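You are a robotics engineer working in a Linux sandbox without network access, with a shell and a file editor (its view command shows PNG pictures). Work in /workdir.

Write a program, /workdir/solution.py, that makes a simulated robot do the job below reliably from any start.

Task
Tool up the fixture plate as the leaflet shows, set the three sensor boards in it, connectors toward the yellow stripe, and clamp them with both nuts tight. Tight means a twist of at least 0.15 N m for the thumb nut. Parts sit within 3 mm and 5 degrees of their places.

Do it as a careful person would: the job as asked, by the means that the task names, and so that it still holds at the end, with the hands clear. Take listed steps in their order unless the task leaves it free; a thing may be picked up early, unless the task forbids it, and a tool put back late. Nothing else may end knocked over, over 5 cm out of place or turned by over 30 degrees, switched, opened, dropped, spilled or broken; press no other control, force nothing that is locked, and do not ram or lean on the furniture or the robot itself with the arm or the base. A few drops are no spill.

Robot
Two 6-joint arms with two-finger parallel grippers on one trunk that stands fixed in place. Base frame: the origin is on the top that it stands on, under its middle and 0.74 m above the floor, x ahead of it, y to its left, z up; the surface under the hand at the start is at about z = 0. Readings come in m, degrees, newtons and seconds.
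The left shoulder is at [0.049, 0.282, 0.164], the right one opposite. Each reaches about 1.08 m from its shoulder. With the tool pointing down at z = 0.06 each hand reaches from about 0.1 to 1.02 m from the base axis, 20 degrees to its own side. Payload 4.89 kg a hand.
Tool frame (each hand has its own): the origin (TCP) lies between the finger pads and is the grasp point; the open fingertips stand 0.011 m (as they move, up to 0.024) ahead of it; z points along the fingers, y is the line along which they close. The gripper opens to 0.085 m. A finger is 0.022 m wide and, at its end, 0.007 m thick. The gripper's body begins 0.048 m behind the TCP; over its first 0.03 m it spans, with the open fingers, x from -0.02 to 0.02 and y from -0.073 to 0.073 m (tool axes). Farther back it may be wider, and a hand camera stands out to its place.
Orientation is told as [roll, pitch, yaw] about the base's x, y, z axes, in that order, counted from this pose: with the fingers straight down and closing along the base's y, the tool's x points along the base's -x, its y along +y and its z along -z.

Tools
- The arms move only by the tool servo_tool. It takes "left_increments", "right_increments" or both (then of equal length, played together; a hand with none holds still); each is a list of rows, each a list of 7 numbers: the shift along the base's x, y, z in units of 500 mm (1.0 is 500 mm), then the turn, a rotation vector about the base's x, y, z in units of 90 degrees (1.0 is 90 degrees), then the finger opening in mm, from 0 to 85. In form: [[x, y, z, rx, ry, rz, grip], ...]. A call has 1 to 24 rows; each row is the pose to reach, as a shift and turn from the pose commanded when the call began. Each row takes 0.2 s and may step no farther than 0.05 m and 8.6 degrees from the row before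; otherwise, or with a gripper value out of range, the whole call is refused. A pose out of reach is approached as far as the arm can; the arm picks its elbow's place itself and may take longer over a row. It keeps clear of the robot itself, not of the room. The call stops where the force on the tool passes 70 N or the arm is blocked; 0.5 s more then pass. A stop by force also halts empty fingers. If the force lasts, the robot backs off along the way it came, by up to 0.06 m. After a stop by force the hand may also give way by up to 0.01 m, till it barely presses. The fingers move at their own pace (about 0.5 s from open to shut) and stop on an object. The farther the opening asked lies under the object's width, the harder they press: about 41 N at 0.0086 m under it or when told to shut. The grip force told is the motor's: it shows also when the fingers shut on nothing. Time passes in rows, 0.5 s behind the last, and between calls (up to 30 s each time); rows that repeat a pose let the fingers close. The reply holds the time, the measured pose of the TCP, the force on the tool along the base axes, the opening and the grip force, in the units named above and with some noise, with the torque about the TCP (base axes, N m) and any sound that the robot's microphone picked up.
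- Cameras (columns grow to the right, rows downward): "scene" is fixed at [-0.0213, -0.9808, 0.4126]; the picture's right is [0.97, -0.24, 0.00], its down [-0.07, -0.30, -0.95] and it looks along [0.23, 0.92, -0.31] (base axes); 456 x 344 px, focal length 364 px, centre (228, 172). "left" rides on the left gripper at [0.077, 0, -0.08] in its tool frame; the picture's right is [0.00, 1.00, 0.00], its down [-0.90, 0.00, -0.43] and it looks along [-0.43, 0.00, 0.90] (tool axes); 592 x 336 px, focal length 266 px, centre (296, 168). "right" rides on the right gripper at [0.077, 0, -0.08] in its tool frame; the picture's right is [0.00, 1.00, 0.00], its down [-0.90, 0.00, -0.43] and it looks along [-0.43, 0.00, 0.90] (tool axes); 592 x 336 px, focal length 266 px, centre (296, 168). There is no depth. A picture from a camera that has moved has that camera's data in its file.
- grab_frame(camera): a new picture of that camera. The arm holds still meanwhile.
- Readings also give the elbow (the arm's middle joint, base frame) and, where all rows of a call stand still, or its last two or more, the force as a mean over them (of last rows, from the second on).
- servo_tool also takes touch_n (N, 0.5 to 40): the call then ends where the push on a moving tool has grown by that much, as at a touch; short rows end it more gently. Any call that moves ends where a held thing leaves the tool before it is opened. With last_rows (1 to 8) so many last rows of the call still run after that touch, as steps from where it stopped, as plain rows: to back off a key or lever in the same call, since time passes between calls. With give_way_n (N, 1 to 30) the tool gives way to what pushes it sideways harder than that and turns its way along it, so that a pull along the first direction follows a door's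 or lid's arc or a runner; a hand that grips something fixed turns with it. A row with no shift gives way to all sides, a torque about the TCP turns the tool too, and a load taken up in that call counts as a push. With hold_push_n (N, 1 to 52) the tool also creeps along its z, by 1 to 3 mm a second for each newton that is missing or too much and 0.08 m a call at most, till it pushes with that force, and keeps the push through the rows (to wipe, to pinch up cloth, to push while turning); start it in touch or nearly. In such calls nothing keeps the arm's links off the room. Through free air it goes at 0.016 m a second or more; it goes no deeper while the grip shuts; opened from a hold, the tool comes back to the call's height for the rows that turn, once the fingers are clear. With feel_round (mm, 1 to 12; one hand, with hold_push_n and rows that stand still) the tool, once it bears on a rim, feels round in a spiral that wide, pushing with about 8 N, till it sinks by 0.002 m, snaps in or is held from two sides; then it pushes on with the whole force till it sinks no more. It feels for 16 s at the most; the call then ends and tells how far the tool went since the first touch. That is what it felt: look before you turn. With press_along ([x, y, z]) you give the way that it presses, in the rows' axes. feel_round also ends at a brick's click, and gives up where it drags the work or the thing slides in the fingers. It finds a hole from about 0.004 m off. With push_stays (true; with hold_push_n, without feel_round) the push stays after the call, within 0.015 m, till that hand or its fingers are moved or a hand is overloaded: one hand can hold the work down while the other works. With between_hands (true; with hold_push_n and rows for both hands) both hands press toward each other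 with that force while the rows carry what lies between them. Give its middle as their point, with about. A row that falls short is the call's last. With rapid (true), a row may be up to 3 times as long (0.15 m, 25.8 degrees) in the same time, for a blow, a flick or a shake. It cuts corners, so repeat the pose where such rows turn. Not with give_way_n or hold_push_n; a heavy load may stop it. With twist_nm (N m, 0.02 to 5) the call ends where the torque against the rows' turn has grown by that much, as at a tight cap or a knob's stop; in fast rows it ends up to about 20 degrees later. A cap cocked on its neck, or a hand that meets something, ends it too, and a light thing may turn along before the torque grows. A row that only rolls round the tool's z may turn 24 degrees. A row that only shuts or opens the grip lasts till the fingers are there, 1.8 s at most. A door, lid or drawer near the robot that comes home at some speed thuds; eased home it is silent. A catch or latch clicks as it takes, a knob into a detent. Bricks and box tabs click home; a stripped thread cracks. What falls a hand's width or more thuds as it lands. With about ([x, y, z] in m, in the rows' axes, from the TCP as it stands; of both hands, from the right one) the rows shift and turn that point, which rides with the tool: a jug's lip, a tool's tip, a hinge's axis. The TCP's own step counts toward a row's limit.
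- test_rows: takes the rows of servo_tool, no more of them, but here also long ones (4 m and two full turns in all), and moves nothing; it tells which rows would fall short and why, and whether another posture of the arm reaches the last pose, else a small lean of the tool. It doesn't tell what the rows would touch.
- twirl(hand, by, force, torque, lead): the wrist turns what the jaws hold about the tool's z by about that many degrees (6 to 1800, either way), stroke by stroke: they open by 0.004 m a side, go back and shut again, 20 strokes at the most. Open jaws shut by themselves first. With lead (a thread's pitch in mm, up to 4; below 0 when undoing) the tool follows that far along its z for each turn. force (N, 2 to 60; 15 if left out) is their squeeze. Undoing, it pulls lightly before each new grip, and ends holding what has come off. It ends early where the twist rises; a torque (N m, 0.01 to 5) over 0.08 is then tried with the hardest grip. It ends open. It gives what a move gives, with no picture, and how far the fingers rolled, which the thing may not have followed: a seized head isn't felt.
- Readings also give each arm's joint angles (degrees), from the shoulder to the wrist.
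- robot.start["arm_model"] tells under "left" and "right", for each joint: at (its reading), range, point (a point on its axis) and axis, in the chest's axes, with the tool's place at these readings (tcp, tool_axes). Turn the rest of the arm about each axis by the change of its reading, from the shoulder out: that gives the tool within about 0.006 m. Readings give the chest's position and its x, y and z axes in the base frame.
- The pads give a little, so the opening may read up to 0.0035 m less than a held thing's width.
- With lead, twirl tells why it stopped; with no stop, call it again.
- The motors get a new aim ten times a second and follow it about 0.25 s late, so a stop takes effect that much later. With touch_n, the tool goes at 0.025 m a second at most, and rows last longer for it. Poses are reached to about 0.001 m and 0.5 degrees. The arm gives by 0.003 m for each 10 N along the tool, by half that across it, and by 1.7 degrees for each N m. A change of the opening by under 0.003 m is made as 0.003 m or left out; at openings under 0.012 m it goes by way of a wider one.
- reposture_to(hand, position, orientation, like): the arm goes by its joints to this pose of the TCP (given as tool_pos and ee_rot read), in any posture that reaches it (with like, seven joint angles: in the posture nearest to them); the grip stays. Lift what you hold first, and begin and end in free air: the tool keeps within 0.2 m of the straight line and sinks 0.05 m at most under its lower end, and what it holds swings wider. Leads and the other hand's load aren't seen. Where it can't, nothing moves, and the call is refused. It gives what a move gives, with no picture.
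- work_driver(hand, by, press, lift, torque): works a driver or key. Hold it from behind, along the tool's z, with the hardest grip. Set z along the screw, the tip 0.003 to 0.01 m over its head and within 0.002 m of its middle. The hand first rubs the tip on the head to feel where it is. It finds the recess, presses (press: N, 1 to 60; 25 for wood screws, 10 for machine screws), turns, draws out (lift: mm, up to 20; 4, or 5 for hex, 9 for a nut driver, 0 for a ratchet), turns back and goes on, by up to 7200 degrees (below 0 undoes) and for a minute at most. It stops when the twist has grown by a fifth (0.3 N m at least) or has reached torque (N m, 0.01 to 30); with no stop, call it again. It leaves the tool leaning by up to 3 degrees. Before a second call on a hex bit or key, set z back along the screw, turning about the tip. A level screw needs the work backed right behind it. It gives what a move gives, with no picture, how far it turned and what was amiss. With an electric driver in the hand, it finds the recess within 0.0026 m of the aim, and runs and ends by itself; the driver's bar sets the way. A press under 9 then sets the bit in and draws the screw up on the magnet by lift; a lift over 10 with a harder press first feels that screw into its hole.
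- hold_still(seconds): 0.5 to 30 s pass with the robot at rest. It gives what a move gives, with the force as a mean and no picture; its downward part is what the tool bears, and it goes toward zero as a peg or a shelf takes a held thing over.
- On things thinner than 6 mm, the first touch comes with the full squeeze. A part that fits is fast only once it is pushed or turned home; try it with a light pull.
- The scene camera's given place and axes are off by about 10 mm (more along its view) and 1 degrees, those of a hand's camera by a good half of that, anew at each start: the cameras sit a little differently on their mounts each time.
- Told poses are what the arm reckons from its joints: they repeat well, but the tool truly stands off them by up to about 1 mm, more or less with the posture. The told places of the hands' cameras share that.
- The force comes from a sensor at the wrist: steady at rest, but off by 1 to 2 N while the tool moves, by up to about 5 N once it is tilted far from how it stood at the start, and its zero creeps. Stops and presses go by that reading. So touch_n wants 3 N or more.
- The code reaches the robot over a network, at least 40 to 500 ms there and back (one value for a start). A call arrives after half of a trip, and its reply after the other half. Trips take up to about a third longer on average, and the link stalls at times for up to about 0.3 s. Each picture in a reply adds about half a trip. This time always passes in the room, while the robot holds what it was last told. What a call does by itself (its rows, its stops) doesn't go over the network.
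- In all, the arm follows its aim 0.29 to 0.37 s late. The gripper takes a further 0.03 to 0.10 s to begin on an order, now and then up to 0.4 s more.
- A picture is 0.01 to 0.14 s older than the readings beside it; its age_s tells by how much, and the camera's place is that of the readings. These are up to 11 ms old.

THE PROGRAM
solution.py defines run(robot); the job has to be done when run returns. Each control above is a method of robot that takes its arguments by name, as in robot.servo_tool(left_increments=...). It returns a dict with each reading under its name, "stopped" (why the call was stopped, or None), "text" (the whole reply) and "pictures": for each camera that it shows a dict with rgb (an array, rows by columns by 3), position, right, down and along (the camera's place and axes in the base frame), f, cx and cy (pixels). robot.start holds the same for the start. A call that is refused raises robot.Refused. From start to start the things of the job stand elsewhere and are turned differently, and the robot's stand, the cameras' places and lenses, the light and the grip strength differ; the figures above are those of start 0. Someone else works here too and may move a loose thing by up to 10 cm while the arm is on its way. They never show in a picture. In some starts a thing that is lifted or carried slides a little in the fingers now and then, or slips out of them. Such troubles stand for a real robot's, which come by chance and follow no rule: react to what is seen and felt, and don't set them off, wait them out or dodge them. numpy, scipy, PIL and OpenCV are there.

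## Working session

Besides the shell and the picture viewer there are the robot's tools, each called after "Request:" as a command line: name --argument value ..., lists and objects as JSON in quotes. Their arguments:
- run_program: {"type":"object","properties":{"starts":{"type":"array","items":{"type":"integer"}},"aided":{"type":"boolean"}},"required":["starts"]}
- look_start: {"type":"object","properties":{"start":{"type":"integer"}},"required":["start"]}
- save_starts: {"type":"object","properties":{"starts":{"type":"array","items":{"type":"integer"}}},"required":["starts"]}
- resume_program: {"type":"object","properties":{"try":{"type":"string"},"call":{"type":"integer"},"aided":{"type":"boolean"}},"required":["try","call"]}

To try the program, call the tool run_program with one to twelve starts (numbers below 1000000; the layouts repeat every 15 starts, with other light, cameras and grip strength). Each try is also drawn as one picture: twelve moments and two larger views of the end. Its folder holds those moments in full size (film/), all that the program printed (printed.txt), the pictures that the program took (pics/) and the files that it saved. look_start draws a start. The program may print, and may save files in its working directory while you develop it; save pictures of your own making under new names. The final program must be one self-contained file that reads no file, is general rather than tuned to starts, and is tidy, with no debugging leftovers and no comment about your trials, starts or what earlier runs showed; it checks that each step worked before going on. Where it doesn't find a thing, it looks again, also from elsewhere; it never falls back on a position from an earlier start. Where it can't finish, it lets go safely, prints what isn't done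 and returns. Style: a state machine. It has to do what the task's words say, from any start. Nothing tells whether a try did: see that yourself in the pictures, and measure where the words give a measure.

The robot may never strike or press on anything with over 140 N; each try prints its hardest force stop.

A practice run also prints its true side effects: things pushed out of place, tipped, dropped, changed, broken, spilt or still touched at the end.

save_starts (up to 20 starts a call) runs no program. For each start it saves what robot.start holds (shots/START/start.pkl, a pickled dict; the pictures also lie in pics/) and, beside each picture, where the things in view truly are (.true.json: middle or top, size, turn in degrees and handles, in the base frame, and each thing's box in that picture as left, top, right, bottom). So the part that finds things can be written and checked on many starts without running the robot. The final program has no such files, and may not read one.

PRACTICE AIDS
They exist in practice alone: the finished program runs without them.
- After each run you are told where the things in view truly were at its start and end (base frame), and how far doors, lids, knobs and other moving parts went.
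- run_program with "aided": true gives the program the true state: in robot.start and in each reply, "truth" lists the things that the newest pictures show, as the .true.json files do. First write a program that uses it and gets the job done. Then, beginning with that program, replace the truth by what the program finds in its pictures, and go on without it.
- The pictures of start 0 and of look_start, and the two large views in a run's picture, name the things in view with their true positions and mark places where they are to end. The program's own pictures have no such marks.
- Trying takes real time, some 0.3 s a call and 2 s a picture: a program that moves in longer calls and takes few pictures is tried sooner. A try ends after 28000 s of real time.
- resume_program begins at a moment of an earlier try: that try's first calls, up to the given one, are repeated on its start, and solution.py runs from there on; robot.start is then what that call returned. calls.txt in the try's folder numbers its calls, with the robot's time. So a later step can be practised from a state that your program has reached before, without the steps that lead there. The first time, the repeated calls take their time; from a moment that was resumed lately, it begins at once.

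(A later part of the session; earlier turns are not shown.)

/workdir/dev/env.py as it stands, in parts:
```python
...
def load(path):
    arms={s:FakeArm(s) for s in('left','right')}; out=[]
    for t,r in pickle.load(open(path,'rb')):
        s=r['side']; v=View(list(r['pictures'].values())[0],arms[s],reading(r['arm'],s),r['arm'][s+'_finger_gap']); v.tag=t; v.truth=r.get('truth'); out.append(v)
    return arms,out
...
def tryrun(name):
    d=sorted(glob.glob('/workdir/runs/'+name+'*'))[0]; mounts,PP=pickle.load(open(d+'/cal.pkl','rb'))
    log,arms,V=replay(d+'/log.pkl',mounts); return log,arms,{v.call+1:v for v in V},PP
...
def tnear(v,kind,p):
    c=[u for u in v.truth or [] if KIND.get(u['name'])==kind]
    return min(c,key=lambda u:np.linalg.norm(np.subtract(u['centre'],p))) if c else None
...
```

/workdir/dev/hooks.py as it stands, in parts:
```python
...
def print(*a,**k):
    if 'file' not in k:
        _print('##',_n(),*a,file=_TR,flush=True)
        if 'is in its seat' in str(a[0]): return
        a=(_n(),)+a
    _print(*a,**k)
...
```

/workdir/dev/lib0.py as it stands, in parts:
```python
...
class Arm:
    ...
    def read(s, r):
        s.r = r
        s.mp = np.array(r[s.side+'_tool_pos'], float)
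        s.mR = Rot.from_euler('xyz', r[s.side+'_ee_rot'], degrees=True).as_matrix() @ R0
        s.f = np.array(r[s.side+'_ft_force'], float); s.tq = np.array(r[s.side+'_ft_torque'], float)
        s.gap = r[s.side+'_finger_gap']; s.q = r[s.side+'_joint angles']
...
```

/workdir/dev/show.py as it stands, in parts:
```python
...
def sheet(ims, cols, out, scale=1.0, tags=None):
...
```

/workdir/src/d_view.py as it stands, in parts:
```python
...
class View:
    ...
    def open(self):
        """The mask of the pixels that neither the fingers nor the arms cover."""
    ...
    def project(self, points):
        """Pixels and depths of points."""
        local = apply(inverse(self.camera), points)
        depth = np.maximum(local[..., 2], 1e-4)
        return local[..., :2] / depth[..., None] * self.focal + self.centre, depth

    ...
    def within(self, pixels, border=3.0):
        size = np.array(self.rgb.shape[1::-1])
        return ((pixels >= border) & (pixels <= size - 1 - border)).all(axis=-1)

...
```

```bash
cd /workdir && for r in 022_start0 023_start6 023_start7 023_start8; do echo == $r; n=$(grep -n "choose  nut" runs/$r/trace.txt | head -1 | cut -d: -f1); tail -n +$n runs/$r/trace.txt | cut -c1-200 | head -42 | grep -v "sits True\|^[0-9]* approach\|^[0-9]* release\|verify"; done
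```

```text
== 022_start0
567 choose  nut (346.5 -381.6 -0.0|y-0.0 t0.0) left w25 o35 lean0 c12+0 -> SEAT (304.6 -177.0 73.0|y-74.9 t0.0)
577     measure_loose 1 views sup 0.63 n 28 [-0.3 1.1 -0.0|0.0 0.0 0.0]
579     lower [0.2 -0.3 -0.2|-0.1 0.2 -0.1] [-0.8 -0.2  0.6] 
580 grasp  gap 26.0 F [-1.  -0.3  0.6] 
582 carry  gap 26.0 F [-0.8  0.  -0.5] 
583     measure_held sup 0.68 n 19 [-0.1 0.0 -0.1|-0.0 -0.2 0.0]
583     measure_plate sup 0.94 n 64 [0.5 0.1 0.0|0.0 0.0 0.0]
587     lower [-0.0 0.4 12.3|0.2 -0.1 -0.1] [-0.5  0.4  1.2] stopped in row 3 (left hand): 
587 insert  gap 26.0 F [-0.5  0.4  1.2] stopped in row 3 (left hand): the force on the tool changed by as much as was asked; the commanded pose now lies on the row's line, as far along as the tool got
590 screw_down  gap 38.4 F [-0.8  0.6  0.1] the twist at the wrist rose to the torque asked for
## 593 A nut is in its seat.
593 choose  nut (407.9 -64.0 -0.0|y-0.0 t0.0) left w25 o35 lean0 c27+3 -> ASIDE (430.0 -230.0 0.0|y-15.0 t0.0)
604     measure_loose 3 views sup 0.82 n 100 [-0.4 -0.4 -0.0|0.0 0.0 0.0]
604 inspect 1.0s 
604 choose 1.1s nut (407.6 -64.4 -0.0|y-0.0 t0.0) left w25 o35 lean0 c31+3 -> ASIDE (430.0 -230.0 0.0|y-15.0 t0.0)
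609     measure_loose 1 views sup 0.72 n 34 [0.8 -0.3 0.0|-0.0 0.0 -0.0]
611     lower [0.3 -0.4 0.5|-0.1 0.2 0.0] [-1.2 -0.1  0.5] 
612 grasp  gap 25.6 F [-0.6  0.3  0.1] 
615 carry  gap 25.2 F [-1.3  0.4  1.2] 
618     lower [0.3 -0.1 3.6|0.1 0.1 -0.1] [-0.9 -0.6  1.3] stopped in row 2 (left hand): 
620 set_down  gap 35.2 F [-0.9  0.3  0.2] 
620 choose  nut (430.0 -230.0 0.0|y-15.0 t0.0) left w25 o35 lean0 c0+4 -> SEAT (304.3 97.0 73.0|y-59.9 t0.0)
622     measure_loose 1 views sup 0.67 n 32 [0.5 0.9 0.0|-0.0 0.0 -0.0]
624     lower [-0.2 -0.6 -0.1|0.1 -0.0 -0.1] [-1.4 -0.1  0.4] 
625 grasp  gap 25.6 F [-1.1  0.1  0.6] 
628 carry  gap 25.6 F [-1.1  0.6  0.6] 
629     measure_held sup 0.68 n 22 [-1.9 0.0 1.6|-0.0 -3.3 0.0]
629     measure_plate sup 0.99 n 84 [0.5 -0.4 0.0|0.0 0.0 0.0]
633     lower [0.6 -0.1 12.0|0.0 -0.2 -0.0] [-0.3  1.1  0.6] stopped in row 3 (left hand): 
633 insert  gap 25.2 F [-0.3  1.1  0.6] stopped in row 3 (left hand): the force on the tool changed by as much as was asked; the commanded pose now lies on the row's line, as far along as the tool got
636 screw_down  gap 38.4 F [-1.5  1.   0. ] the twist at the wrist rose to the torque asked for
## 639 A nut is in its seat.
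639 choose  
== 023_start6
507 choose  nut (343.7 -429.9 -0.0|y0.0 t0.0) left w25 o35 lean0 c0+0 -> SEAT (305.0 -227.1 73.0|y-30.0 t0.0)
509     measure_loose 1 views sup 0.66 n 30 [0.2 0.5 -0.0|-0.0 -0.0 -0.0]
511     lower [-0.0 -0.6 0.4|0.0 0.1 0.1] [0.2 1.  0. ] 
512 grasp  gap 25.1 F [ 0.1  1.  -0.2] 
514 carry  gap 25.1 F [ 0.4  1.  -0.5] 
515     measure_held sup 0.73 n 20 [-0.1 0.0 0.0|-0.0 -0.3 -0.0]
515     plate_offset sup 0.98 n 45 [0.4 0.3 0.0|0.0 0.0 -0.2]
515     INJECT [-2.05  1.43  0.  ]
517     lower [0.4 0.1 0.4|-0.1 -0.1 -0.3] [-0.2  0.7  0.8] stopped in row 6 (left hand): 
517 insert  gap 25.1 F [-0.2  0.7  0.8] stopped in row 6 (left hand): the force on the tool changed by as much as was asked; the commanded pose now lies on the row's line, as far along as the tool got
518 screw_down  gap 0.0 F [ 0.   0.6 -0.2] the grip shut on nothing
521     sits False sup 0.26 n 11 [-0.2 0.6 -1.2|-0.0 0.0 -0.1]
528     sits False sup 0.13 n 4 [-0.3 0.7 5.1|-0.0 0.0 -0.1]
528     sits False sup 0.29 n 11 [-0.3 0.2 -3.5|0.0 -0.0 -0.2]
## 528 A nut is not in its seat.
528 choose  
544 search 1.6s nut(344.2 -523.2 0.0|y-0.0 t0.0)
544 choose  nut (344.2 -523.2 0.0|y-0.0 t0.0) right w25 o35 lean0 c40+0 -> SEAT (305.0 -227.1 73.0|y30.0 t0.0)
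551     measure_loose 1 views sup 0.64 n 30 [0.0 0.3 0.0|-0.0 -0.0 -0.0]
553     lower [0.3 0.2 0.3|-0.1 -0.0 0.3] [-0.1 -1.   0.2] 
554 grasp  gap 26.1 F [-0.4 -0.9  0.6] 
557 carry  gap 25.1 F [-0.4 -0.1  0.6] 
558     measure_held sup 0.69 n 19 [-0.0 0.1 1.4|-0.0 -0.4 0.0]
558     plate_offset sup 0.94 n 66 [-0.5 0.4 0.0|0.0 0.0 0.2]
558     INJECT [0.72 2.39 0.  ]
560     lower [0.2 -2.3 -0.6|0.0 0.0 0.2] [ 0.4 -7.   0.1] stopped in row 6 (right hand):
560 insert  gap 25.1 F [ 0.4 -7.   0.1] stopped in row 6 (right hand): the force on the tool changed by as much as was asked; the commanded pose now lies on the row's line, as far along as the tool go
563 screw_down  gap 38.3 F [0.3 0.1 0.2] the twist at the wrist rose to the torque asked for
## 566 A nut is in its seat.
566 choose  
## 566 Looking all over the table for a nut.
616 search 5.9s nut(180.2 -664.3 0.0|y0.0 t0.0)
616 choose 1.9s nut (180.2 -664.3 0.0|y0.0 t0.0) right w25 o35 lean45 c44+10 -> ASIDE (430.0 -290.0 0.0|y-120.0 t0.0)
620     measure_loose 1 views sup 0.43 n 20 NONE
## 620 A nut does not show under the hand.
== 023_start7
373 choose  nut (494.2 -339.2 0.0|y-0.0 t0.0) right w25 o35 lean0 c0+0 -> SEAT (305.5 -177.0 73.0|y0.2 t0.0)
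375     measure_loose 1 views sup 0.73 n 33 [-0.7 -1.0 -0.0|0.0 -0.0 -0.0]
377     lower [-0.0 -0.1 -0.2|0.1 0.0 -0.2] [-0.8  0.9  1.2] 
378 grasp  gap 25.9 F [-0.7  0.7  1.2] 
380 carry  gap 25.9 F [-0.4 -0.1  0.1] 
381     measure_held sup 0.61 n 19 [0.2 0.0 -0.0|-0.0 -0.1 0.0]
381     plate_offset sup 0.89 n 66 [-0.4 0.1 0.0|0.0 0.0 0.1]
383     lower [-0.4 0.2 -0.4|-0.3 0.2 -0.0] [-0.8 -0.2  1. ] stopped in row 5 (right hand):
383 insert  gap 25.7 F [-0.8 -0.2  1. ] stopped in row 5 (right hand): the force on the tool changed by as much as was asked; the commanded pose now lies on the row's line, as far along as the tool go
386 screw_down  gap 37.9 F [-0.8  0.1 -0.4] the twist at the wrist rose to the torque asked for
## 389 A nut is in its seat.
389 choose  nut (399.1 -394.4 0.0|y0.0 t0.0) right w25 o35 lean0 c0+0 -> SEAT (304.6 97.0 73.0|y75.2 t0.0)
391     measure_loose 1 views sup 0.70 n 31 [-0.8 0.7 -0.0|0.0 -0.0 0.0]
393     lower [0.1 -0.1 0.3|-0.1 -0.1 -0.0] [0.  0.1 0.3] 
394 grasp  gap 25.9 F [-0.3  0.3  0.3] 
397 carry  gap 25.9 F [-0.6 -0.7  0.3] 
398     measure_held sup 0.79 n 23 [0.8 0.0 0.2|-0.0 0.1 0.0]
398     plate_offset sup 0.96 n 68 [1.1 0.6 0.0|0.0 0.0 0.1]
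400     lower [-0.4 -0.7 -0.3|0.0 -0.1 -0.4] [-0.9 -0.4  0.8] stopped in row 6 (right hand):
400 insert  gap 25.9 F [-0.9 -0.4  0.8] stopped in row 6 (right hand): the force on the tool changed by as much as was asked; the commanded pose now lies on the row's line, as far along as the tool go
403 screw_down  gap 39.1 F [-1.   0.   0.8] the twist at the wrist rose to the torque asked for
## 406 A nut is in its seat.
406 choose  
== 023_start8
463 choose  nut (401.8 -354.1 -0.1|y0.0 t0.0) right w25 o35 lean0 c0+0 -> SEAT (304.7 -277.4 73.0|y-15.0 t0.0)
465     measure_loose 1 views sup 0.70 n 30 [-0.7 0.5 -0.0|-0.0 -0.0 0.0]
467     lower [0.1 0.0 -0.6|-0.1 -0.0 0.1] [-0.4 -0.1  0.4] 
468 grasp  gap 26.0 F [-0.4  0.1  0.8] 
470 carry  gap 26.0 F [ 0.  -0.3  0. ] 
471     measure_held sup 0.68 n 21 [0.1 -0.0 -0.1|0.0 -0.1 -0.0]
471     plate_offset sup 0.90 n 43 [-0.8 0.6 0.0|0.0 0.0 0.1]
471     INJECT [1.67 1.86 0.  ]
473     lower [0.1 -0.2 0.2|0.1 -0.1 -0.2] [-0.1  0.   1.6] stopped in row 6 (right hand):
473 insert  gap 26.0 F [-0.1  0.   1.6] stopped in row 6 (right hand): the force on the tool changed by as much as was asked; the commanded pose now lies on the row's line, as far along as the tool go
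474 screw_down  gap 0.0 F [-0.3  0.2  0.2] the grip shut on nothing
477     sits False sup 0.24 n 9 [-0.6 0.2 -1.3|0.0 0.1 0.1]
483     sits False sup 0.12 n 5 [1.0 1.1 3.1|-0.1 0.2 0.2]
483     sits False sup 0.28 n 10 [-0.2 0.7 -5.3|0.0 0.0 0.1]
## 483 A nut is not in its seat.
483 choose  
495 search 1.5s nut(337.6 -396.0 -0.0|y-0.0 t0.0) nut(344.0 -444.2 -0.0|y-0.0 t0.0)
495 choose  nut (337.6 -396.0 -0.0|y-0.0 t0.0) left w25 o35 lean0 c12+0 -> SEAT (304.7 -277.4 73.0|y-90.0 t0.0)
504     measure_loose 1 views sup 0.73 n 32 [0.7 0.5 -0.0|0.0 0.0 0.0]
506     lower [-0.4 0.0 0.4|-0.1 0.1 -0.3] [-0.4  0.7  0.4] 
507 grasp  gap 25.6 F [-0.3  0.9  0.4] 
509 carry  gap 25.6 F [-0.3  0.6  0. ] 
510     measure_held sup 0.58 n 18 [0.1 0.0 0.1|-0.0 0.0 0.0]
510     plate_offset sup 0.98 n 66 [0.5 0.4 0.0|0.0 0.0 -0.1]
510     INJECT [-2.05  1.43  0.  ]
512     lower [1.9 -0.4 0.1|-0.1 -0.3 -0.1] [ 2.8 -1.2  0.8] stopped in row 5 (left hand): 
512 insert  gap 25.2 F [ 2.8 -1.2  0.8] stopped in row 5 (left hand): the force on the tool changed by as much as was asked; the commanded pose now lies on the row's line, as far along as the tool got
515 screw_down  gap 38.0 F [0.  0.8 0.2] the twist at the wrist rose to the torque asked for
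## 518 A nut is in its seat.
518 choose  nut (344.0 -444.2 -0.0|y-0.0 t0.0) right w25 o35 lean0 c54+0 -> SEAT (304.7 -3.4 73.0|y60.0 t0.0)
526     measure_loose 1 views sup 0.45 n 22 NONE
## 526 A nut does not show under the hand.
538     measure_loose 3 views sup 0.36 n 49 NONE
## 538 A nut is not where it was.
```

```bash
cd /workdir && cut -c1-220 runs/023_start11/trace.txt | grep -v "sits True\|^[0-9]* release\|verify" | sed -n '1,200p' | awk '{n=($1=="##")?$2:$1} n>=100 && n<=260' | head -90; grep -B6 -A3 "slipped" runs/022_start0/trace.txt | cut -c1-220
```

```text
104     measure_loose 1 views sup 0.88 n 30 [0.1 1.7 0.0|-0.0 0.0 -0.0]
104 approach 29.2s 
106     lower [0.5 0.2 -0.1|0.1 -0.2 0.0] [0.2 0.  0. ] 
107 grasp  gap 13.9 F [ 0.   0.  -0.1] 
109 carry  gap 13.9 F [ 0.   0.4 -0.4] 
110     measure_held sup 0.96 n 11 [0.4 -0.0 0.1|0.0 0.0 0.0]
110     plate_offset sup 0.87 n 85 [0.2 0.5 0.0|0.0 0.0 -0.1]
112     lower [0.2 -0.1 -0.2|-0.2 0.0 -0.2] [0.3 0.6 1.2] stopped in row 9 (right hand):
112 insert  gap 13.9 F [0.3 0.6 1.2] stopped in row 9 (right hand): the force on the tool changed by as much as was asked; the commanded pose now lies on the row's line, as far along as the tool got
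## 115 A pin is in its seat.
115 choose  pin (374.5 -517.6 0.0|y0.0 t0.0) right w14 o24 lean0 c4+0 -> SEAT (304.8 -58.6 32.0|y44.8 t0.0)
117     measure_loose 1 views sup 0.87 n 29 [0.3 0.5 0.0|-0.0 0.0 -0.0]
117 approach  
119     lower [0.6 0.1 -0.2|-0.1 0.2 0.1] [0.3 0.5 0.5] 
120 grasp  gap 13.6 F [0.2 0.5 0.5] 
123 carry  gap 13.6 F [ 0.6  0.2 -0.4] 
124     measure_held sup 0.95 n 11 [0.5 0.0 0.1|-0.0 0.1 0.0]
124     plate_offset sup 0.91 n 74 [0.2 0.1 0.0|0.0 0.0 -0.0]
126     lower [0.2 0.5 -0.1|-0.1 -0.0 0.1] [0.2 0.1 0.9] stopped in row 9 (right hand):
126 insert  gap 13.6 F [0.2 0.1 0.9] stopped in row 9 (right hand): the force on the tool changed by as much as was asked; the commanded pose now lies on the row's line, as far along as the tool got
## 129 A pin is in its seat.
129 choose  
131     sits False sup 0.92 n 22 [0.6 0.2 -7.4|-0.0 0.1 -0.0]
138 audit  
138 choose  block (99.9 182.6 -0.1|y156.9 t0.0) right w60 o69 lean0 c0+5 -> SEAT (351.8 -222.7 42.0|y179.8 t0.0)
140     measure_loose 1 views sup 0.94 n 105 [0.4 -0.2 -0.1|-0.0 -0.0 0.1]
140 approach  
142     lower [-0.1 0.4 0.2|-0.1 0.2 -0.2] [-0.1  0.5 -0.6] 
143 grasp  gap 59.8 F [ 0.   0.5 -0.9] 
145 carry  gap 0.0 F [ 1.1 -0.2 -0.2] stopped in row 5 (right hand): the held thing left the tool; the commanded pose is now the measured one
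## 145 A block slipped out of the fingers.
147 dropped  
147 choose  
149     sits False sup 0.88 n 21 [0.8 0.0 -6.5|0.0 0.1 0.0]
156 audit  
156 choose  
169 search 2.3s block(485.6 163.3 0.0|y43.1 t0.0) block(200.5 362.8 -0.1|y-106.4 t0.0) bar(297.3 -366.8 -0.1|y87.1 t0.0) block(491.3 -41.4 -0.1|y-171.6 t0.0) block(175.5 18.8 0.1|y-58.3 t0.0) board(427.5 6.6 2.4|y-43.8 t
169 choose  block (123.9 159.1 0.0|y112.1 t0.0) right w60 o69 lean0 c0+7 -> SEAT (351.8 -222.7 42.0|y179.8 t0.0)
171     measure_loose 1 views sup 0.29 n 37 NONE
## 171 A block does not show under the hand.
171 approach  
184     measure_loose 3 views sup 0.44 n 151 NONE
## 184 A block is not where it was.
184 inspect  
184 choose  
199 search 2.4s block(485.6 163.3 0.0|y43.1 t0.0) block(200.5 362.8 -0.1|y-106.4 t0.0) bar(297.3 -366.8 -0.1|y87.1 t0.0) block(491.3 -41.4 -0.1|y-171.6 t0.0) block(175.5 18.8 0.1|y-58.3 t0.0) board(427.5 6.6 2.4|y-43.8 t
199 choose  block (121.8 164.3 0.0|y112.0 t0.0) right w60 o69 lean0 c0+7 -> SEAT (351.8 -222.7 42.0|y179.8 t0.0)
201     measure_loose 1 views sup 0.29 n 39 NONE
## 201 A block does not show under the hand.
201 approach  
214     measure_loose 3 views sup 0.36 n 124 NONE
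## 214 A block is not where it was.
214 inspect  
214 choose  
229 search 2.3s block(485.6 163.3 0.0|y43.1 t0.0) block(200.5 362.8 -0.1|y-106.4 t0.0) bar(297.3 -366.8 -0.1|y87.1 t0.0) block(491.3 -41.4 -0.1|y-171.6 t0.0) block(175.5 18.8 0.1|y-58.3 t0.0) board(427.5 6.6 2.4|y-43.8 t
229 choose  block (121.7 164.1 0.0|y112.1 t0.0) right w60 o69 lean0 c0+7 -> SEAT (351.8 -222.7 42.0|y179.8 t0.0)
231     measure_loose 1 views sup 0.35 n 42 NONE
## 231 A block does not show under the hand.
231 approach  
244     measure_loose 3 views sup 0.37 n 126 NONE
## 244 A block is not where it was.
244 inspect  
244 choose  
259 search 2.2s block(485.6 163.3 0.0|y43.1 t0.0) block(200.5 362.8 -0.1|y-106.4 t0.0) bar(297.3 -366.8 -0.1|y87.1 t0.0) block(491.3 -41.4 -0.1|y-171.6 t0.0) block(175.5 18.8 0.1|y-58.3 t0.0) board(427.5 6.6 2.4|y-43.8 t
259 choose  block (121.8 164.4 0.0|y112.1 t0.0) right w60 o69 lean0 c0+7 -> SEAT (351.8 -222.7 42.0|y179.8 t0.0)
390 approach  
392     lower [0.4 -0.1 -0.3|0.1 0.1 -0.0] [-1.   0.4 -0.2] 
393 grasp  gap 32.0 F [-0.6  0.6  0.4] 
## 396 No way was found to carry a board.
396 carry  gap 0.0 F [-0.6  0.8  0.1] stopped in row 6 (left hand): the held thing left the tool; the commanded pose is now the measured one
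396 recover  
## 396 A board slipped out of the fingers.
398 dropped  
398 choose  
413 search 2.2s bar(367.9 -235.3 -0.1|y93.0 t0.0) nut(346.5 -381.6 -0.0|y-0.0 t0.0) nut(407.9 -64.0 -0.0|y-0.0 t0.0) sleeve(449.3 -156.3 -0.0|y-0.0 t0.0) sleeve(431.2 -393.8 -0.0|y0.0 t0.0)
```

```bash
cd /workdir && for r in 023_start6 023_start8; do echo == $r; grep -B9 -A7 "stopped .* mm above" runs/$r/trace.txt | cut -c1-250 | grep -v "^[0-9]* approach\|^[0-9]* release\|verify"; done; tail -5 runs/023_start10/trace.txt | cut -c1-200; tail -5 runs/023_start10/printed.txt; ls -la runs/023_start10 runs/023_start1
```

```text
== 023_start6
437 grasp  gap 22.1 F [-1.3  0.8  0.4] 
440 carry  gap 22.1 F [-1.7 17.8  8. ] 
441     measure_held sup 0.31 n 23 [0.0 0.0 0.0|0.0 0.0 0.0]
441     plate_offset sup 0.97 n 61 [0.0 0.1 0.0|0.0 0.0 -0.1]
441     INJECT [-0.82  2.36  0.  ]
444     lower [0.4 3.5 7.2|0.8 -0.0 0.1] [ 0.1  1.  -2.1] stopped in row 3 (left hand): 
445     sits False sup 0.43 n 24 [-0.3 0.0 6.4|5.0 -0.5 -0.1]
446     feel [1.4 10.4 0.4|-0.1 -0.4 3.6] [-2.  -1.3  5.7] {'stopped': None, 'time_s': 1090.4, 'the left tool went since the first touch': [0.0012, 0.0105, 0.0004]}
447     sits False sup 0.26 n 12 [-0.1 0.7 5.0|-2.2 0.3 2.1]
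## 447 A bar stopped 7.6 mm above its seat.
## 447 A bar did not go into its seat.
448 insert  gap 22.1 F [-0.2  0.5 -2.5] 
449 recover 1.7s 
451     lower [-0.3 -0.1 3.1|0.0 0.0 0.0] [-0.1  0.3 -2. ] stopped in row 3 (left hand): 
453 set_down  gap 32.3 F [0.1 0.6 0.2] 
453 choose  bar (410.0 140.0 0.0|y-150.0 t0.0) left w22 o32 lean0 c0+0 -> SEAT (304.9 -90.1 58.0|y-180.0 t0.0)
460     measure_loose 2 views sup 0.74 n 220 [-2.1 3.6 -0.1|-0.0 -0.0 -0.0]
--
466 grasp  gap 22.1 F [-0.7  1.   0.5] 
468 carry  gap 22.1 F [ 0.   0.7 -2. ] 
469     measure_held sup 0.78 n 37 [0.2 -0.0 -0.1|0.0 0.1 0.0]
469     plate_offset sup 0.97 n 60 [-0.2 -0.0 0.0|0.0 0.0 -0.2]
469     INJECT [-2.39  0.72  0.  ]
472     lower [-0.0 0.1 19.4|0.1 0.1 0.1] [-0.1  0.5 -1.8] stopped in row 3 (left hand): 
473     sits False sup 0.23 n 14 [-0.1 -0.0 0.5|-0.4 -0.2 -0.2]
474     feel [-0.4 -1.2 -1.5|0.1 -0.2 0.4] [-0.1  1.2  4.6] {'stopped': None, 'time_s': 1165.7, 'the left tool went since the first touch': [-0.0005, -0.0013, -0.0014]}
475     sits False sup 0.25 n 15 [-0.2 -0.4 -1.1|-0.3 -0.5 0.1]
## 475 A bar stopped 17.9 mm above its seat.
## 475 A bar did not go into its seat.
476 insert  gap 22.1 F [ 0.1  0.6 -2.3] 
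477 recover 1.8s 
478     lower [-0.3 0.0 -1.0|-0.1 0.2 -0.3] [-0.4  0.9 -2.4] stopped in row 8 (left hand): 
480 set_down  gap 32.3 F [-0.4  0.6 -0.6] 
480 choose  bar (390.0 170.0 0.0|y-150.0 t0.0) left w22 o32 lean0 c0+0 -> SEAT (304.9 -90.1 58.0|y-180.0 t0.0)
487     measure_loose 2 views sup 0.94 n 280 [-5.6 9.5 -0.0|0.0 0.0 -0.4]
== 023_start8
327 grasp  gap 32.0 F [0.3 0.6 0. ] 
330 carry  gap 32.0 F [0.7 0.7 0. ] 
331     measure_held sup 0.94 n 91 [-0.3 0.1 0.9|-0.0 -0.5 0.1]
331     plate_offset sup 0.96 n 50 [0.4 -0.0 0.0|0.0 0.0 -0.1]
331     INJECT [-3.4  -0.82  0.  ]
334     lower [0.3 -0.3 4.9|0.1 0.1 -0.1] [0.8 0.  1. ] stopped in row 3 (left hand): 
335     sits False sup 0.95 n 92 [-2.5 -1.0 4.8|0.4 -0.0 -0.1]
336     feel [-1.3 0.7 -8.1|-0.1 0.9 1.5] [0.8 0.2 0.6] {'stopped': 'stopped in row 2 (left hand): it sank and bears again, or is held from two sides; the commanded pose is now the measured one', 'time_s': 830.1, 'the left tool went since the first t
337     sits False sup 0.47 n 43 [1.4 -0.9 1.0|-1.1 3.4 -0.1]
## 337 A board stopped -3.2 mm above its seat.
## 337 A board did not go into its seat.
338 insert  gap 32.0 F [ 0.   0.9 -1. ] 
339 recover  
340     lower [0.2 -0.2 1.5|0.1 -0.1 0.0] [0.2 1.4 1. ] stopped in row 7 (left hand): 
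342 set_down  gap 41.6 F [ 0.5  0.4 -0.4] 
342 choose  board (390.0 90.0 0.0|y15.0 t0.0) left w32 o42 lean0 c0+15 -> SEAT (304.7 -58.4 56.0|y-0.0 t0.0)
344     measure_loose 1 views sup 0.87 n 118 [-1.0 -0.3 -0.1|0.0 0.0 -0.4]
53 survey 4.2s 
87 calibrate 2.6s 
runs/023_start1:
total 120
drwxr-xr-x  4 agent agent   4096 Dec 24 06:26 .
drwxr-xr-x 61 agent agent   4096 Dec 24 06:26 ..
drwxr-xr-x  2 agent agent   4096 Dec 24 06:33 .link
drwxr-xr-x  2 agent agent   4096 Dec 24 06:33 pics
-rw-r--r--  1 agent agent      0 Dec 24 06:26 printed.txt
-rw-r--r--  1 agent agent 102087 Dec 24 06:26 solution.py
-rw-r--r--  1 agent agent     36 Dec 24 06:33 trace.txt

runs/023_start10:
total 1548
drwxr-xr-x  4 agent agent    4096 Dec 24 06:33 .
drwxr-xr-x 61 agent agent    4096 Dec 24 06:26 ..
-rw-r--r--  1 agent agent    1839 Jan  1  1970 calls.txt
drwxr-xr-x  2 agent agent    4096 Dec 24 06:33 film
-rw-r--r--  1 agent agent 1457729 Jan  1  1970 film.png
drwxr-xr-x  2 agent agent    4096 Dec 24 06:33 pics
-rw-r--r--  1 agent agent       0 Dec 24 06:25 printed.txt
-rw-r--r--  1 agent agent  102087 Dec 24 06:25 solution.py
-rw-r--r--  1 agent agent      35 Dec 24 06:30 trace.txt
```

```bash
cd /workdir && cat > dev/a.py <<'E'
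exec(open('/workdir/dev/env.py').read())
log,arms,V,PP=tryrun('023_start6')
print(sorted(k for k in V if 425<k<500))
for i in range(433,449):
    n,kw,r=log[i]
    if 'left_tool_pos' in r: print(i+1,n,len(kw.get('left_increments',[])),r['left_tool_pos'],r['left_ee_rot'],r['left_ft_force'],r['left_ft_torque'],r['left_finger_gap'],(r.get('stopped') or '')[:60],[k for k in r if 'sound' in k or 'hear' in k])
for k in (434,441,445,447,469,473,475):
    if k in V: print(k,[ (u['centre'],u['yaw'],u['tilt']) for u in V[k].truth if 'bar' in u['name']])
ims=[V[k].rgb for k in (434,441,445,469,473,475) if k in V]
cv2.imwrite('dev/a.png',np.vstack([np.hstack(ims[:2]),np.hstack(ims[2:4]),np.hstack(ims[4:6])])[...,::-1])
E
python3 dev/a.py; cat dev/show.py
```

```text
[429, 431, 434, 441, 445, 447, 456, 460, 463, 469, 473, 475, 483, 487, 490, 496]
435 servo_tool 2 [0.046, -0.2413, 0.0584] [-0.4, 0.1, -100.4] [-0.4, 0.6, 0.7] [-0.1, -0.07, 0.02] 0.0317  []
436 servo_tool 8 [0.0459, -0.2415, 0.0282] [0.3, 0.0, -100.9] [-0.1, 0.7, -0.2] [-0.1, 0.0, 0.02] 0.0317  []
437 servo_tool 1 [0.0457, -0.2414, 0.028] [0.3, -0.1, -100.8] [-1.3, 0.8, 0.4] [-0.06, -0.04, 0.04] 0.0221  []
438 servo_tool 2 [0.0459, -0.241, 0.0431] [0.1, 0.1, -100.9] [-0.3, 0.4, -2.5] [-0.12, -0.01, -0.01] 0.0221  []
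439 servo_tool 20 [0.2728, -0.1484, 0.33] [0.2, 0.1, -91.6] [-0.3, 0.9, -1.8] [-0.18, -0.06, 0.01] 0.0221  []
440 servo_tool 11 [0.3051, -0.1196, 0.1229] [-0.2, 0.9, -90.2] [-1.7, 17.8, 8.0] [0.11, 0.09, -0.12] 0.0221  []
442 servo_tool 2 [0.3043, -0.1178, 0.1126] [0.0, 0.8, -90.0] [0.0, 16.5, 5.5] [0.07, 0.0, 0.02] 0.0221  []
443 servo_tool 14 [0.3043, -0.1182, 0.0936] [0.0, 0.8, -90.0] [-0.2, 0.8, -2.2] [-0.23, -0.01, 0.0] 0.0221 stopped in row 11 (left hand): the force on the tool changed []
444 servo_tool 6 [0.3045, -0.1181, 0.0935] [0.0, 0.8, -90.0] [0.1, 1.0, -2.1] [-0.26, 0.02, 0.01] 0.0221 stopped in row 3 (left hand): the force on the tool changed  []
446 servo_tool 2 [0.3059, -0.1077, 0.0939] [0.4, 0.7, -86.4] [-2.0, -1.3, 5.7] [0.02, 0.1, 0.09] 0.0221  []
448 servo_tool 6 [0.3061, -0.1064, 0.1171] [0.3, 0.6, -86.4] [-0.2, 0.5, -2.5] [-0.18, -0.03, 0.01] 0.0221  []
449 servo_tool 17 [0.4271, 0.1109, 0.0391] [0.0, 0.2, -60.0] [-0.6, 0.8, -2.3] [-0.2, -0.13, 0.02] 0.0221  []
434 [([0.052, -0.208, 0.008], 80.0, 0)]
441 [([0.305, -0.079, 0.116], 90.0, 25)]
445 [([0.305, -0.068, 0.074], 90.0, 5)]
447 [([0.303, -0.058, 0.075], 94.0, 5)]
469 [([0.305, -0.08, 0.099], 90.0, 0)]
473 [([0.302, -0.079, 0.085], 90.0, 0)]
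475 [([0.302, -0.08, 0.085], 90.0, 0)]
import pickle, numpy as np, cv2, sys
from PIL import Image
def sheet(ims, cols, out, scale=1.0, tags=None):
    ims=[np.ascontiguousarray(i).copy() for i in ims]
    if scale!=1: ims=[cv2.resize(i,None,fx=scale,fy=scale,interpolation=cv2.INTER_CUBIC if scale>1 else cv2.INTER_AREA) for i in ims]
    h=max(i.shape[0] for i in ims); w=max(i.shape[1] for i in ims)
    rows=(len(ims)+cols-1)//cols
    a=np.zeros((rows*h,cols*w,3),np.uint8)
    for k,i in enumerate(ims):
        if i.ndim==2: i=np.dstack([i]*3)
        if tags: cv2.putText(i,str(tags[k]),(3,13),0,0.45,(255,0,255),1)
        a[k//cols*h:k//cols*h+i.shape[0],k%cols*w:k%cols*w+i.shape[1]]=i
    Image.fromarray(a).save(out)
if __name__=='__main__':
    log=pickle.load(open(sys.argv[1]+'/log.pkl','rb'))
    if len(sys.argv)>4: log=[log[int(i)] for i in sys.argv[4].split(',')]
    sheet([list(r['pictures'].values())[0]['rgb'] for t,r in log],int(sys.argv[2]),'dev/a.png',float(sys.argv[3]),[t for t,r in log])
```

View /workdir/dev/a.png

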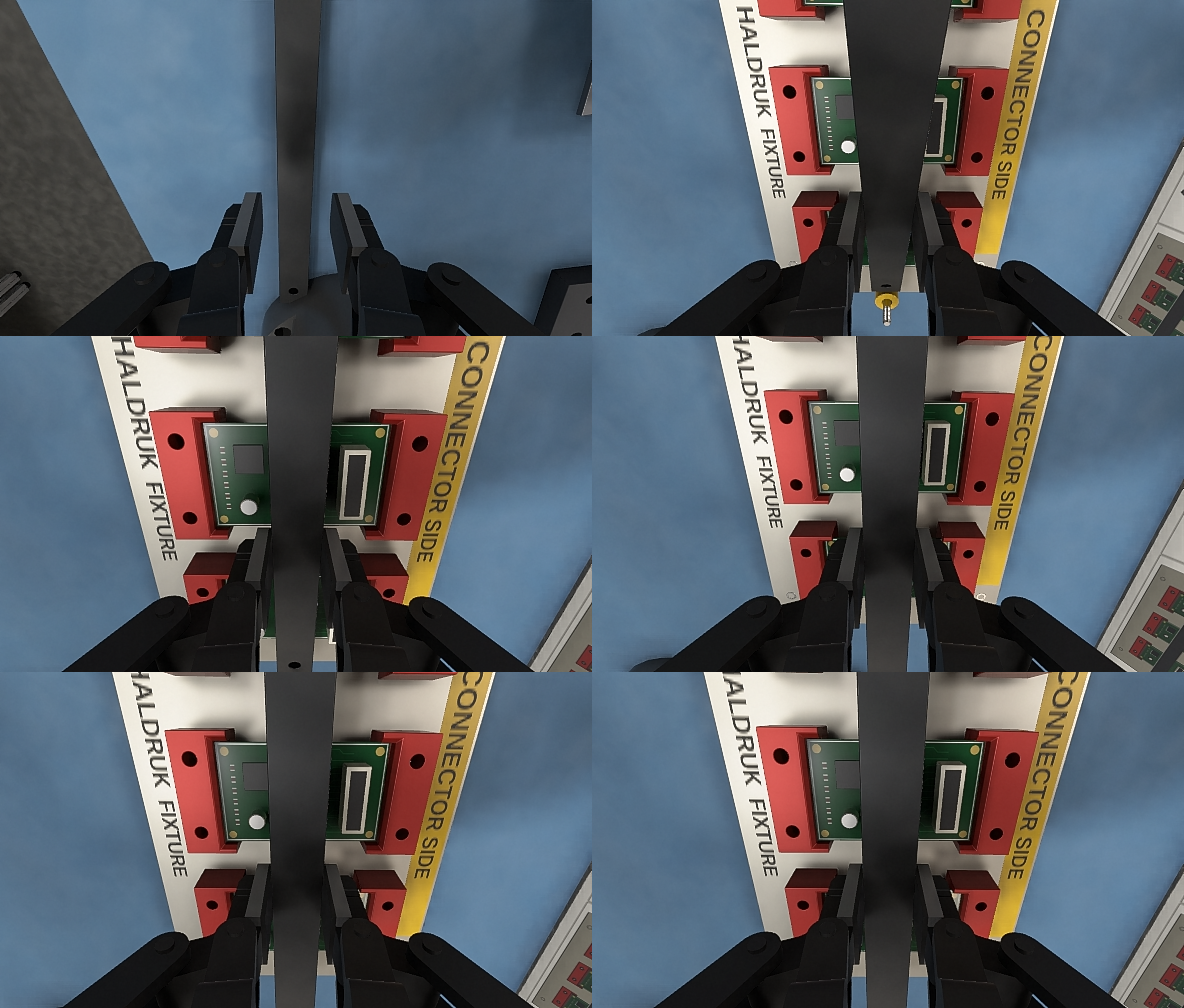

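```bash
cd /workdir && cat > dev/a.py <<'E'
exec(open('/workdir/dev/env.py').read())
for name,k0,side in(('023_start11',145,'right'),('022_start0',396,'left')):
    log=pickle.load(open(f'runs/{name}/log.pkl','rb'))
    for i in range(k0-4,k0+2):
        n,kw,r=log[i]
        if 'left_tool_pos' in r:
            print(i+1,n,r['time_s'],r[side+'_tool_pos'],r[side+'_finger_gap'],(r.get('stopped') or '')[:60],[(k,r[k]) for k in r if not k.startswith(('left','right','chest','stopped','text','truth','pict','time'))])
            if i==k0-1: print(np.array(kw[side+'_increments'])[:9,:3]*500)
    del log
E
python3 dev/a.py; grep -h "measure_held" runs/023_start11/trace.txt runs/022_start0/trace.txt | cut -c1-100 | awk '{print $1,$4,$7,$8,$9,$10,$11}' | paste - - -
```

```text
142 servo_tool 434.2 [0.1002, 0.1828, 0.0219] 0.07  []
143 servo_tool 436.2 [0.1002, 0.1828, 0.022] 0.0598  []
144 servo_tool 437.5 [0.1002, 0.1825, 0.0373] 0.0598  []
145 servo_tool 439.3 [0.1081, 0.1785, 0.12] 0.0 stopped in row 5 (right hand): the held thing left the tool; []
[[  0.       0.      27.7234]
 [  0.       0.      55.4468]
 [  0.       0.      83.1702]
 [  0.       0.      83.1702]
 [ 17.2038  -8.8432  83.1702]
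 [ 33.8591 -18.2063  83.1702]
 [ 49.95   -28.0601  83.1702]
 [ 65.4622 -38.3748  83.1702]
 [ 80.3827 -49.1204  83.1702]]
146 servo_tool 441.6 [0.1082, 0.1785, 0.1207] 0.0704  []
147 servo_tool 443.3 [0.1082, 0.1784, 0.1705] 0.0704  []
393 servo_tool 934.3 [0.4095, 0.2999, 0.0271] 0.032  []
394 servo_tool 935.7 [0.4091, 0.3, 0.0425] 0.032  []
395 servo_tool 940.8 [0.3912, -0.018, 0.1097] 0.032  []
396 servo_tool 942.8 [0.3407, -0.0998, 0.1096] 0.0 stopped in row 6 (left hand): the held thing left the tool;  []
[[  -7.6331  -15.2584    0.0569]
 [ -16.0197  -30.4775    0.0569]
 [ -25.0751  -45.5799    0.0569]
 [ -34.8008  -60.5359    0.0569]
 [ -45.1969  -75.3154    0.0569]
 [ -56.2621  -89.8884    0.0569]
 [ -67.9939 -104.2245    0.0569]
 [ -67.9939 -104.2245    0.0569]
 [ -67.9939 -104.2245   -7.3617]]
397 servo_tool 945.3 [0.3407, -0.1, 0.1097] 0.0  []
398 servo_tool 947.1 [0.3403, -0.0996, 0.1599] 0.0  []
92 0.99 [0.5 0.0 0.1|-0.0 0.1 -0.0]	110 0.96 [0.4 -0.0 0.1|0.0 0.0 0.0]	124 0.95 [0.5 0.0 0.1|-0.0 0.1 0.0]
86 0.96 [-3.1 0.0 2.1|-0.0 -4.6 0.0]	91 0.73 [2.9 -0.0 0.1|0.0 -0.1 0.0]	114 0.96 [-2.0 -0.0 2.6|0.0 -3.1 -0.0]
119 0.72 [2.5 -0.0 0.0|0.0 0.1 0.0]	157 0.97 [-3.1 0.0 2.1|-0.0 -4.6 0.0]	162 0.78 [2.1 0.0 0.0|-0.0 0.1 -0.0]
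179 0.85 [-0.2 0.0 0.2|-0.0 0.3 -0.1]	194 0.90 [-0.4 0.1 -0.4|-0.0 -0.2 0.2]	209 0.92 [-0.4 0.0 0.3|-0.0 -0.1 0.1]
225 0.90 [-0.2 0.1 0.6|0.0 -0.0 -0.3]	249 0.78 [0.0 -0.0 0.2|0.0 0.3 0.1]	269 0.82 [-1.2 0.0 1.1|-0.0 -0.2 -0.3]
311 0.93 [-0.8 0.1 0.8|-0.0 -0.4 0.2]	350 0.94 [-0.8 -0.1 0.7|-0.0 -0.5 -0.1]	470 0.86 [0.2 0.1 0.3|0.0 0.2 -0.2]
485 0.89 [-2.0 -0.0 1.4|-0.0 -3.6 -0.0]	490 0.66 [2.5 -0.0 0.1|0.0 -3.5 -0.0]	496 0.29 [0.0 0.0 0.0|0.0 0.0 0.0]
502 0.21 [0.0 0.0 0.0|0.0 0.0 0.0]	523 0.85 [-2.4 0.0 0.8|-0.0 -4.2 0.0]	538 0.73 [-0.7 -0.1 0.1|0.0 -0.1 -0.0]
560 0.76 [0.5 -0.1 0.0|0.0 0.3 -0.1]	583 0.68 [-0.1 0.0 -0.1|-0.0 -0.2 0.0]	629 0.68 [-1.9 0.0 1.6|-0.0 -3.3 0.0]
```

```bash
cd /workdir && cat > dev/a.py <<'E'
exec(open('/workdir/dev/env.py').read())
ims=[];tags=[];keep={}
for name,kind,p,lo,hi in(('023_start11','block',(0.123,0.162,0.013),170,200),('023_start2','nut',(0.274,-0.404,0.01),500,530),('023_start8','nut',(0.352,-0.441,0.013),520,545),('023_start7','pin',(0.305,-0.04,0.05),118,135)):
    log,arms,V,PP=tryrun(name); n=0
    for k,v in V.items():
        if lo<=k<=hi and n<6:
            px,d=v.project(np.array(p))
            if v.within(px,20) and d<0.33:
                h=0.04*v.focal/d; s=95/h
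                ims.append(cv2.warpAffine(v.rgb,np.array([[s,0,95-px[0]*s],[0,s,95-px[1]*s]]),(190,190),flags=cv2.INTER_CUBIC)); tags.append('%s %d d%d'%(name[9:],k,d*1000)); n+=1
                u=tnear(v,kind,p)
    print(name,u)
    while n<6: ims.append(np.zeros((190,190,3),np.uint8)); tags.append(''); n+=1
    del log,V
sheet(ims,6,'dev/a.png',1.0,tags)
E
python3 dev/a.py
```

```text
023_start11 {'name': 'stop block', 'centre': [0.123, 0.162, 0.013], 'size': [0.06, 0.026, 0.021], 'yaw': 22.0, 'tilt': 90, 'foot_top_z': [0.0, 0.026]}
023_start2 {'name': 'thumb nut', 'centre': [0.27, -0.405, 0.01], 'size': [0.026, 0.026, 0.02], 'yaw': 8.0, 'tilt': 180, 'foot_top_z': [0.0, 0.02]}
023_start8 {'name': 'thumb nut', 'centre': [0.352, -0.441, 0.013], 'size': [0.026, 0.026, 0.02], 'yaw': 37.0, 'tilt': 90, 'foot_top_z': [-0.005, 0.031]}
023_start7 {'name': 'thumb nut', 'centre': [0.352, -0.441, 0.013], 'size': [0.026, 0.026, 0.02], 'yaw': 37.0, 'tilt': 90, 'foot_top_z': [-0.005, 0.031]}
```

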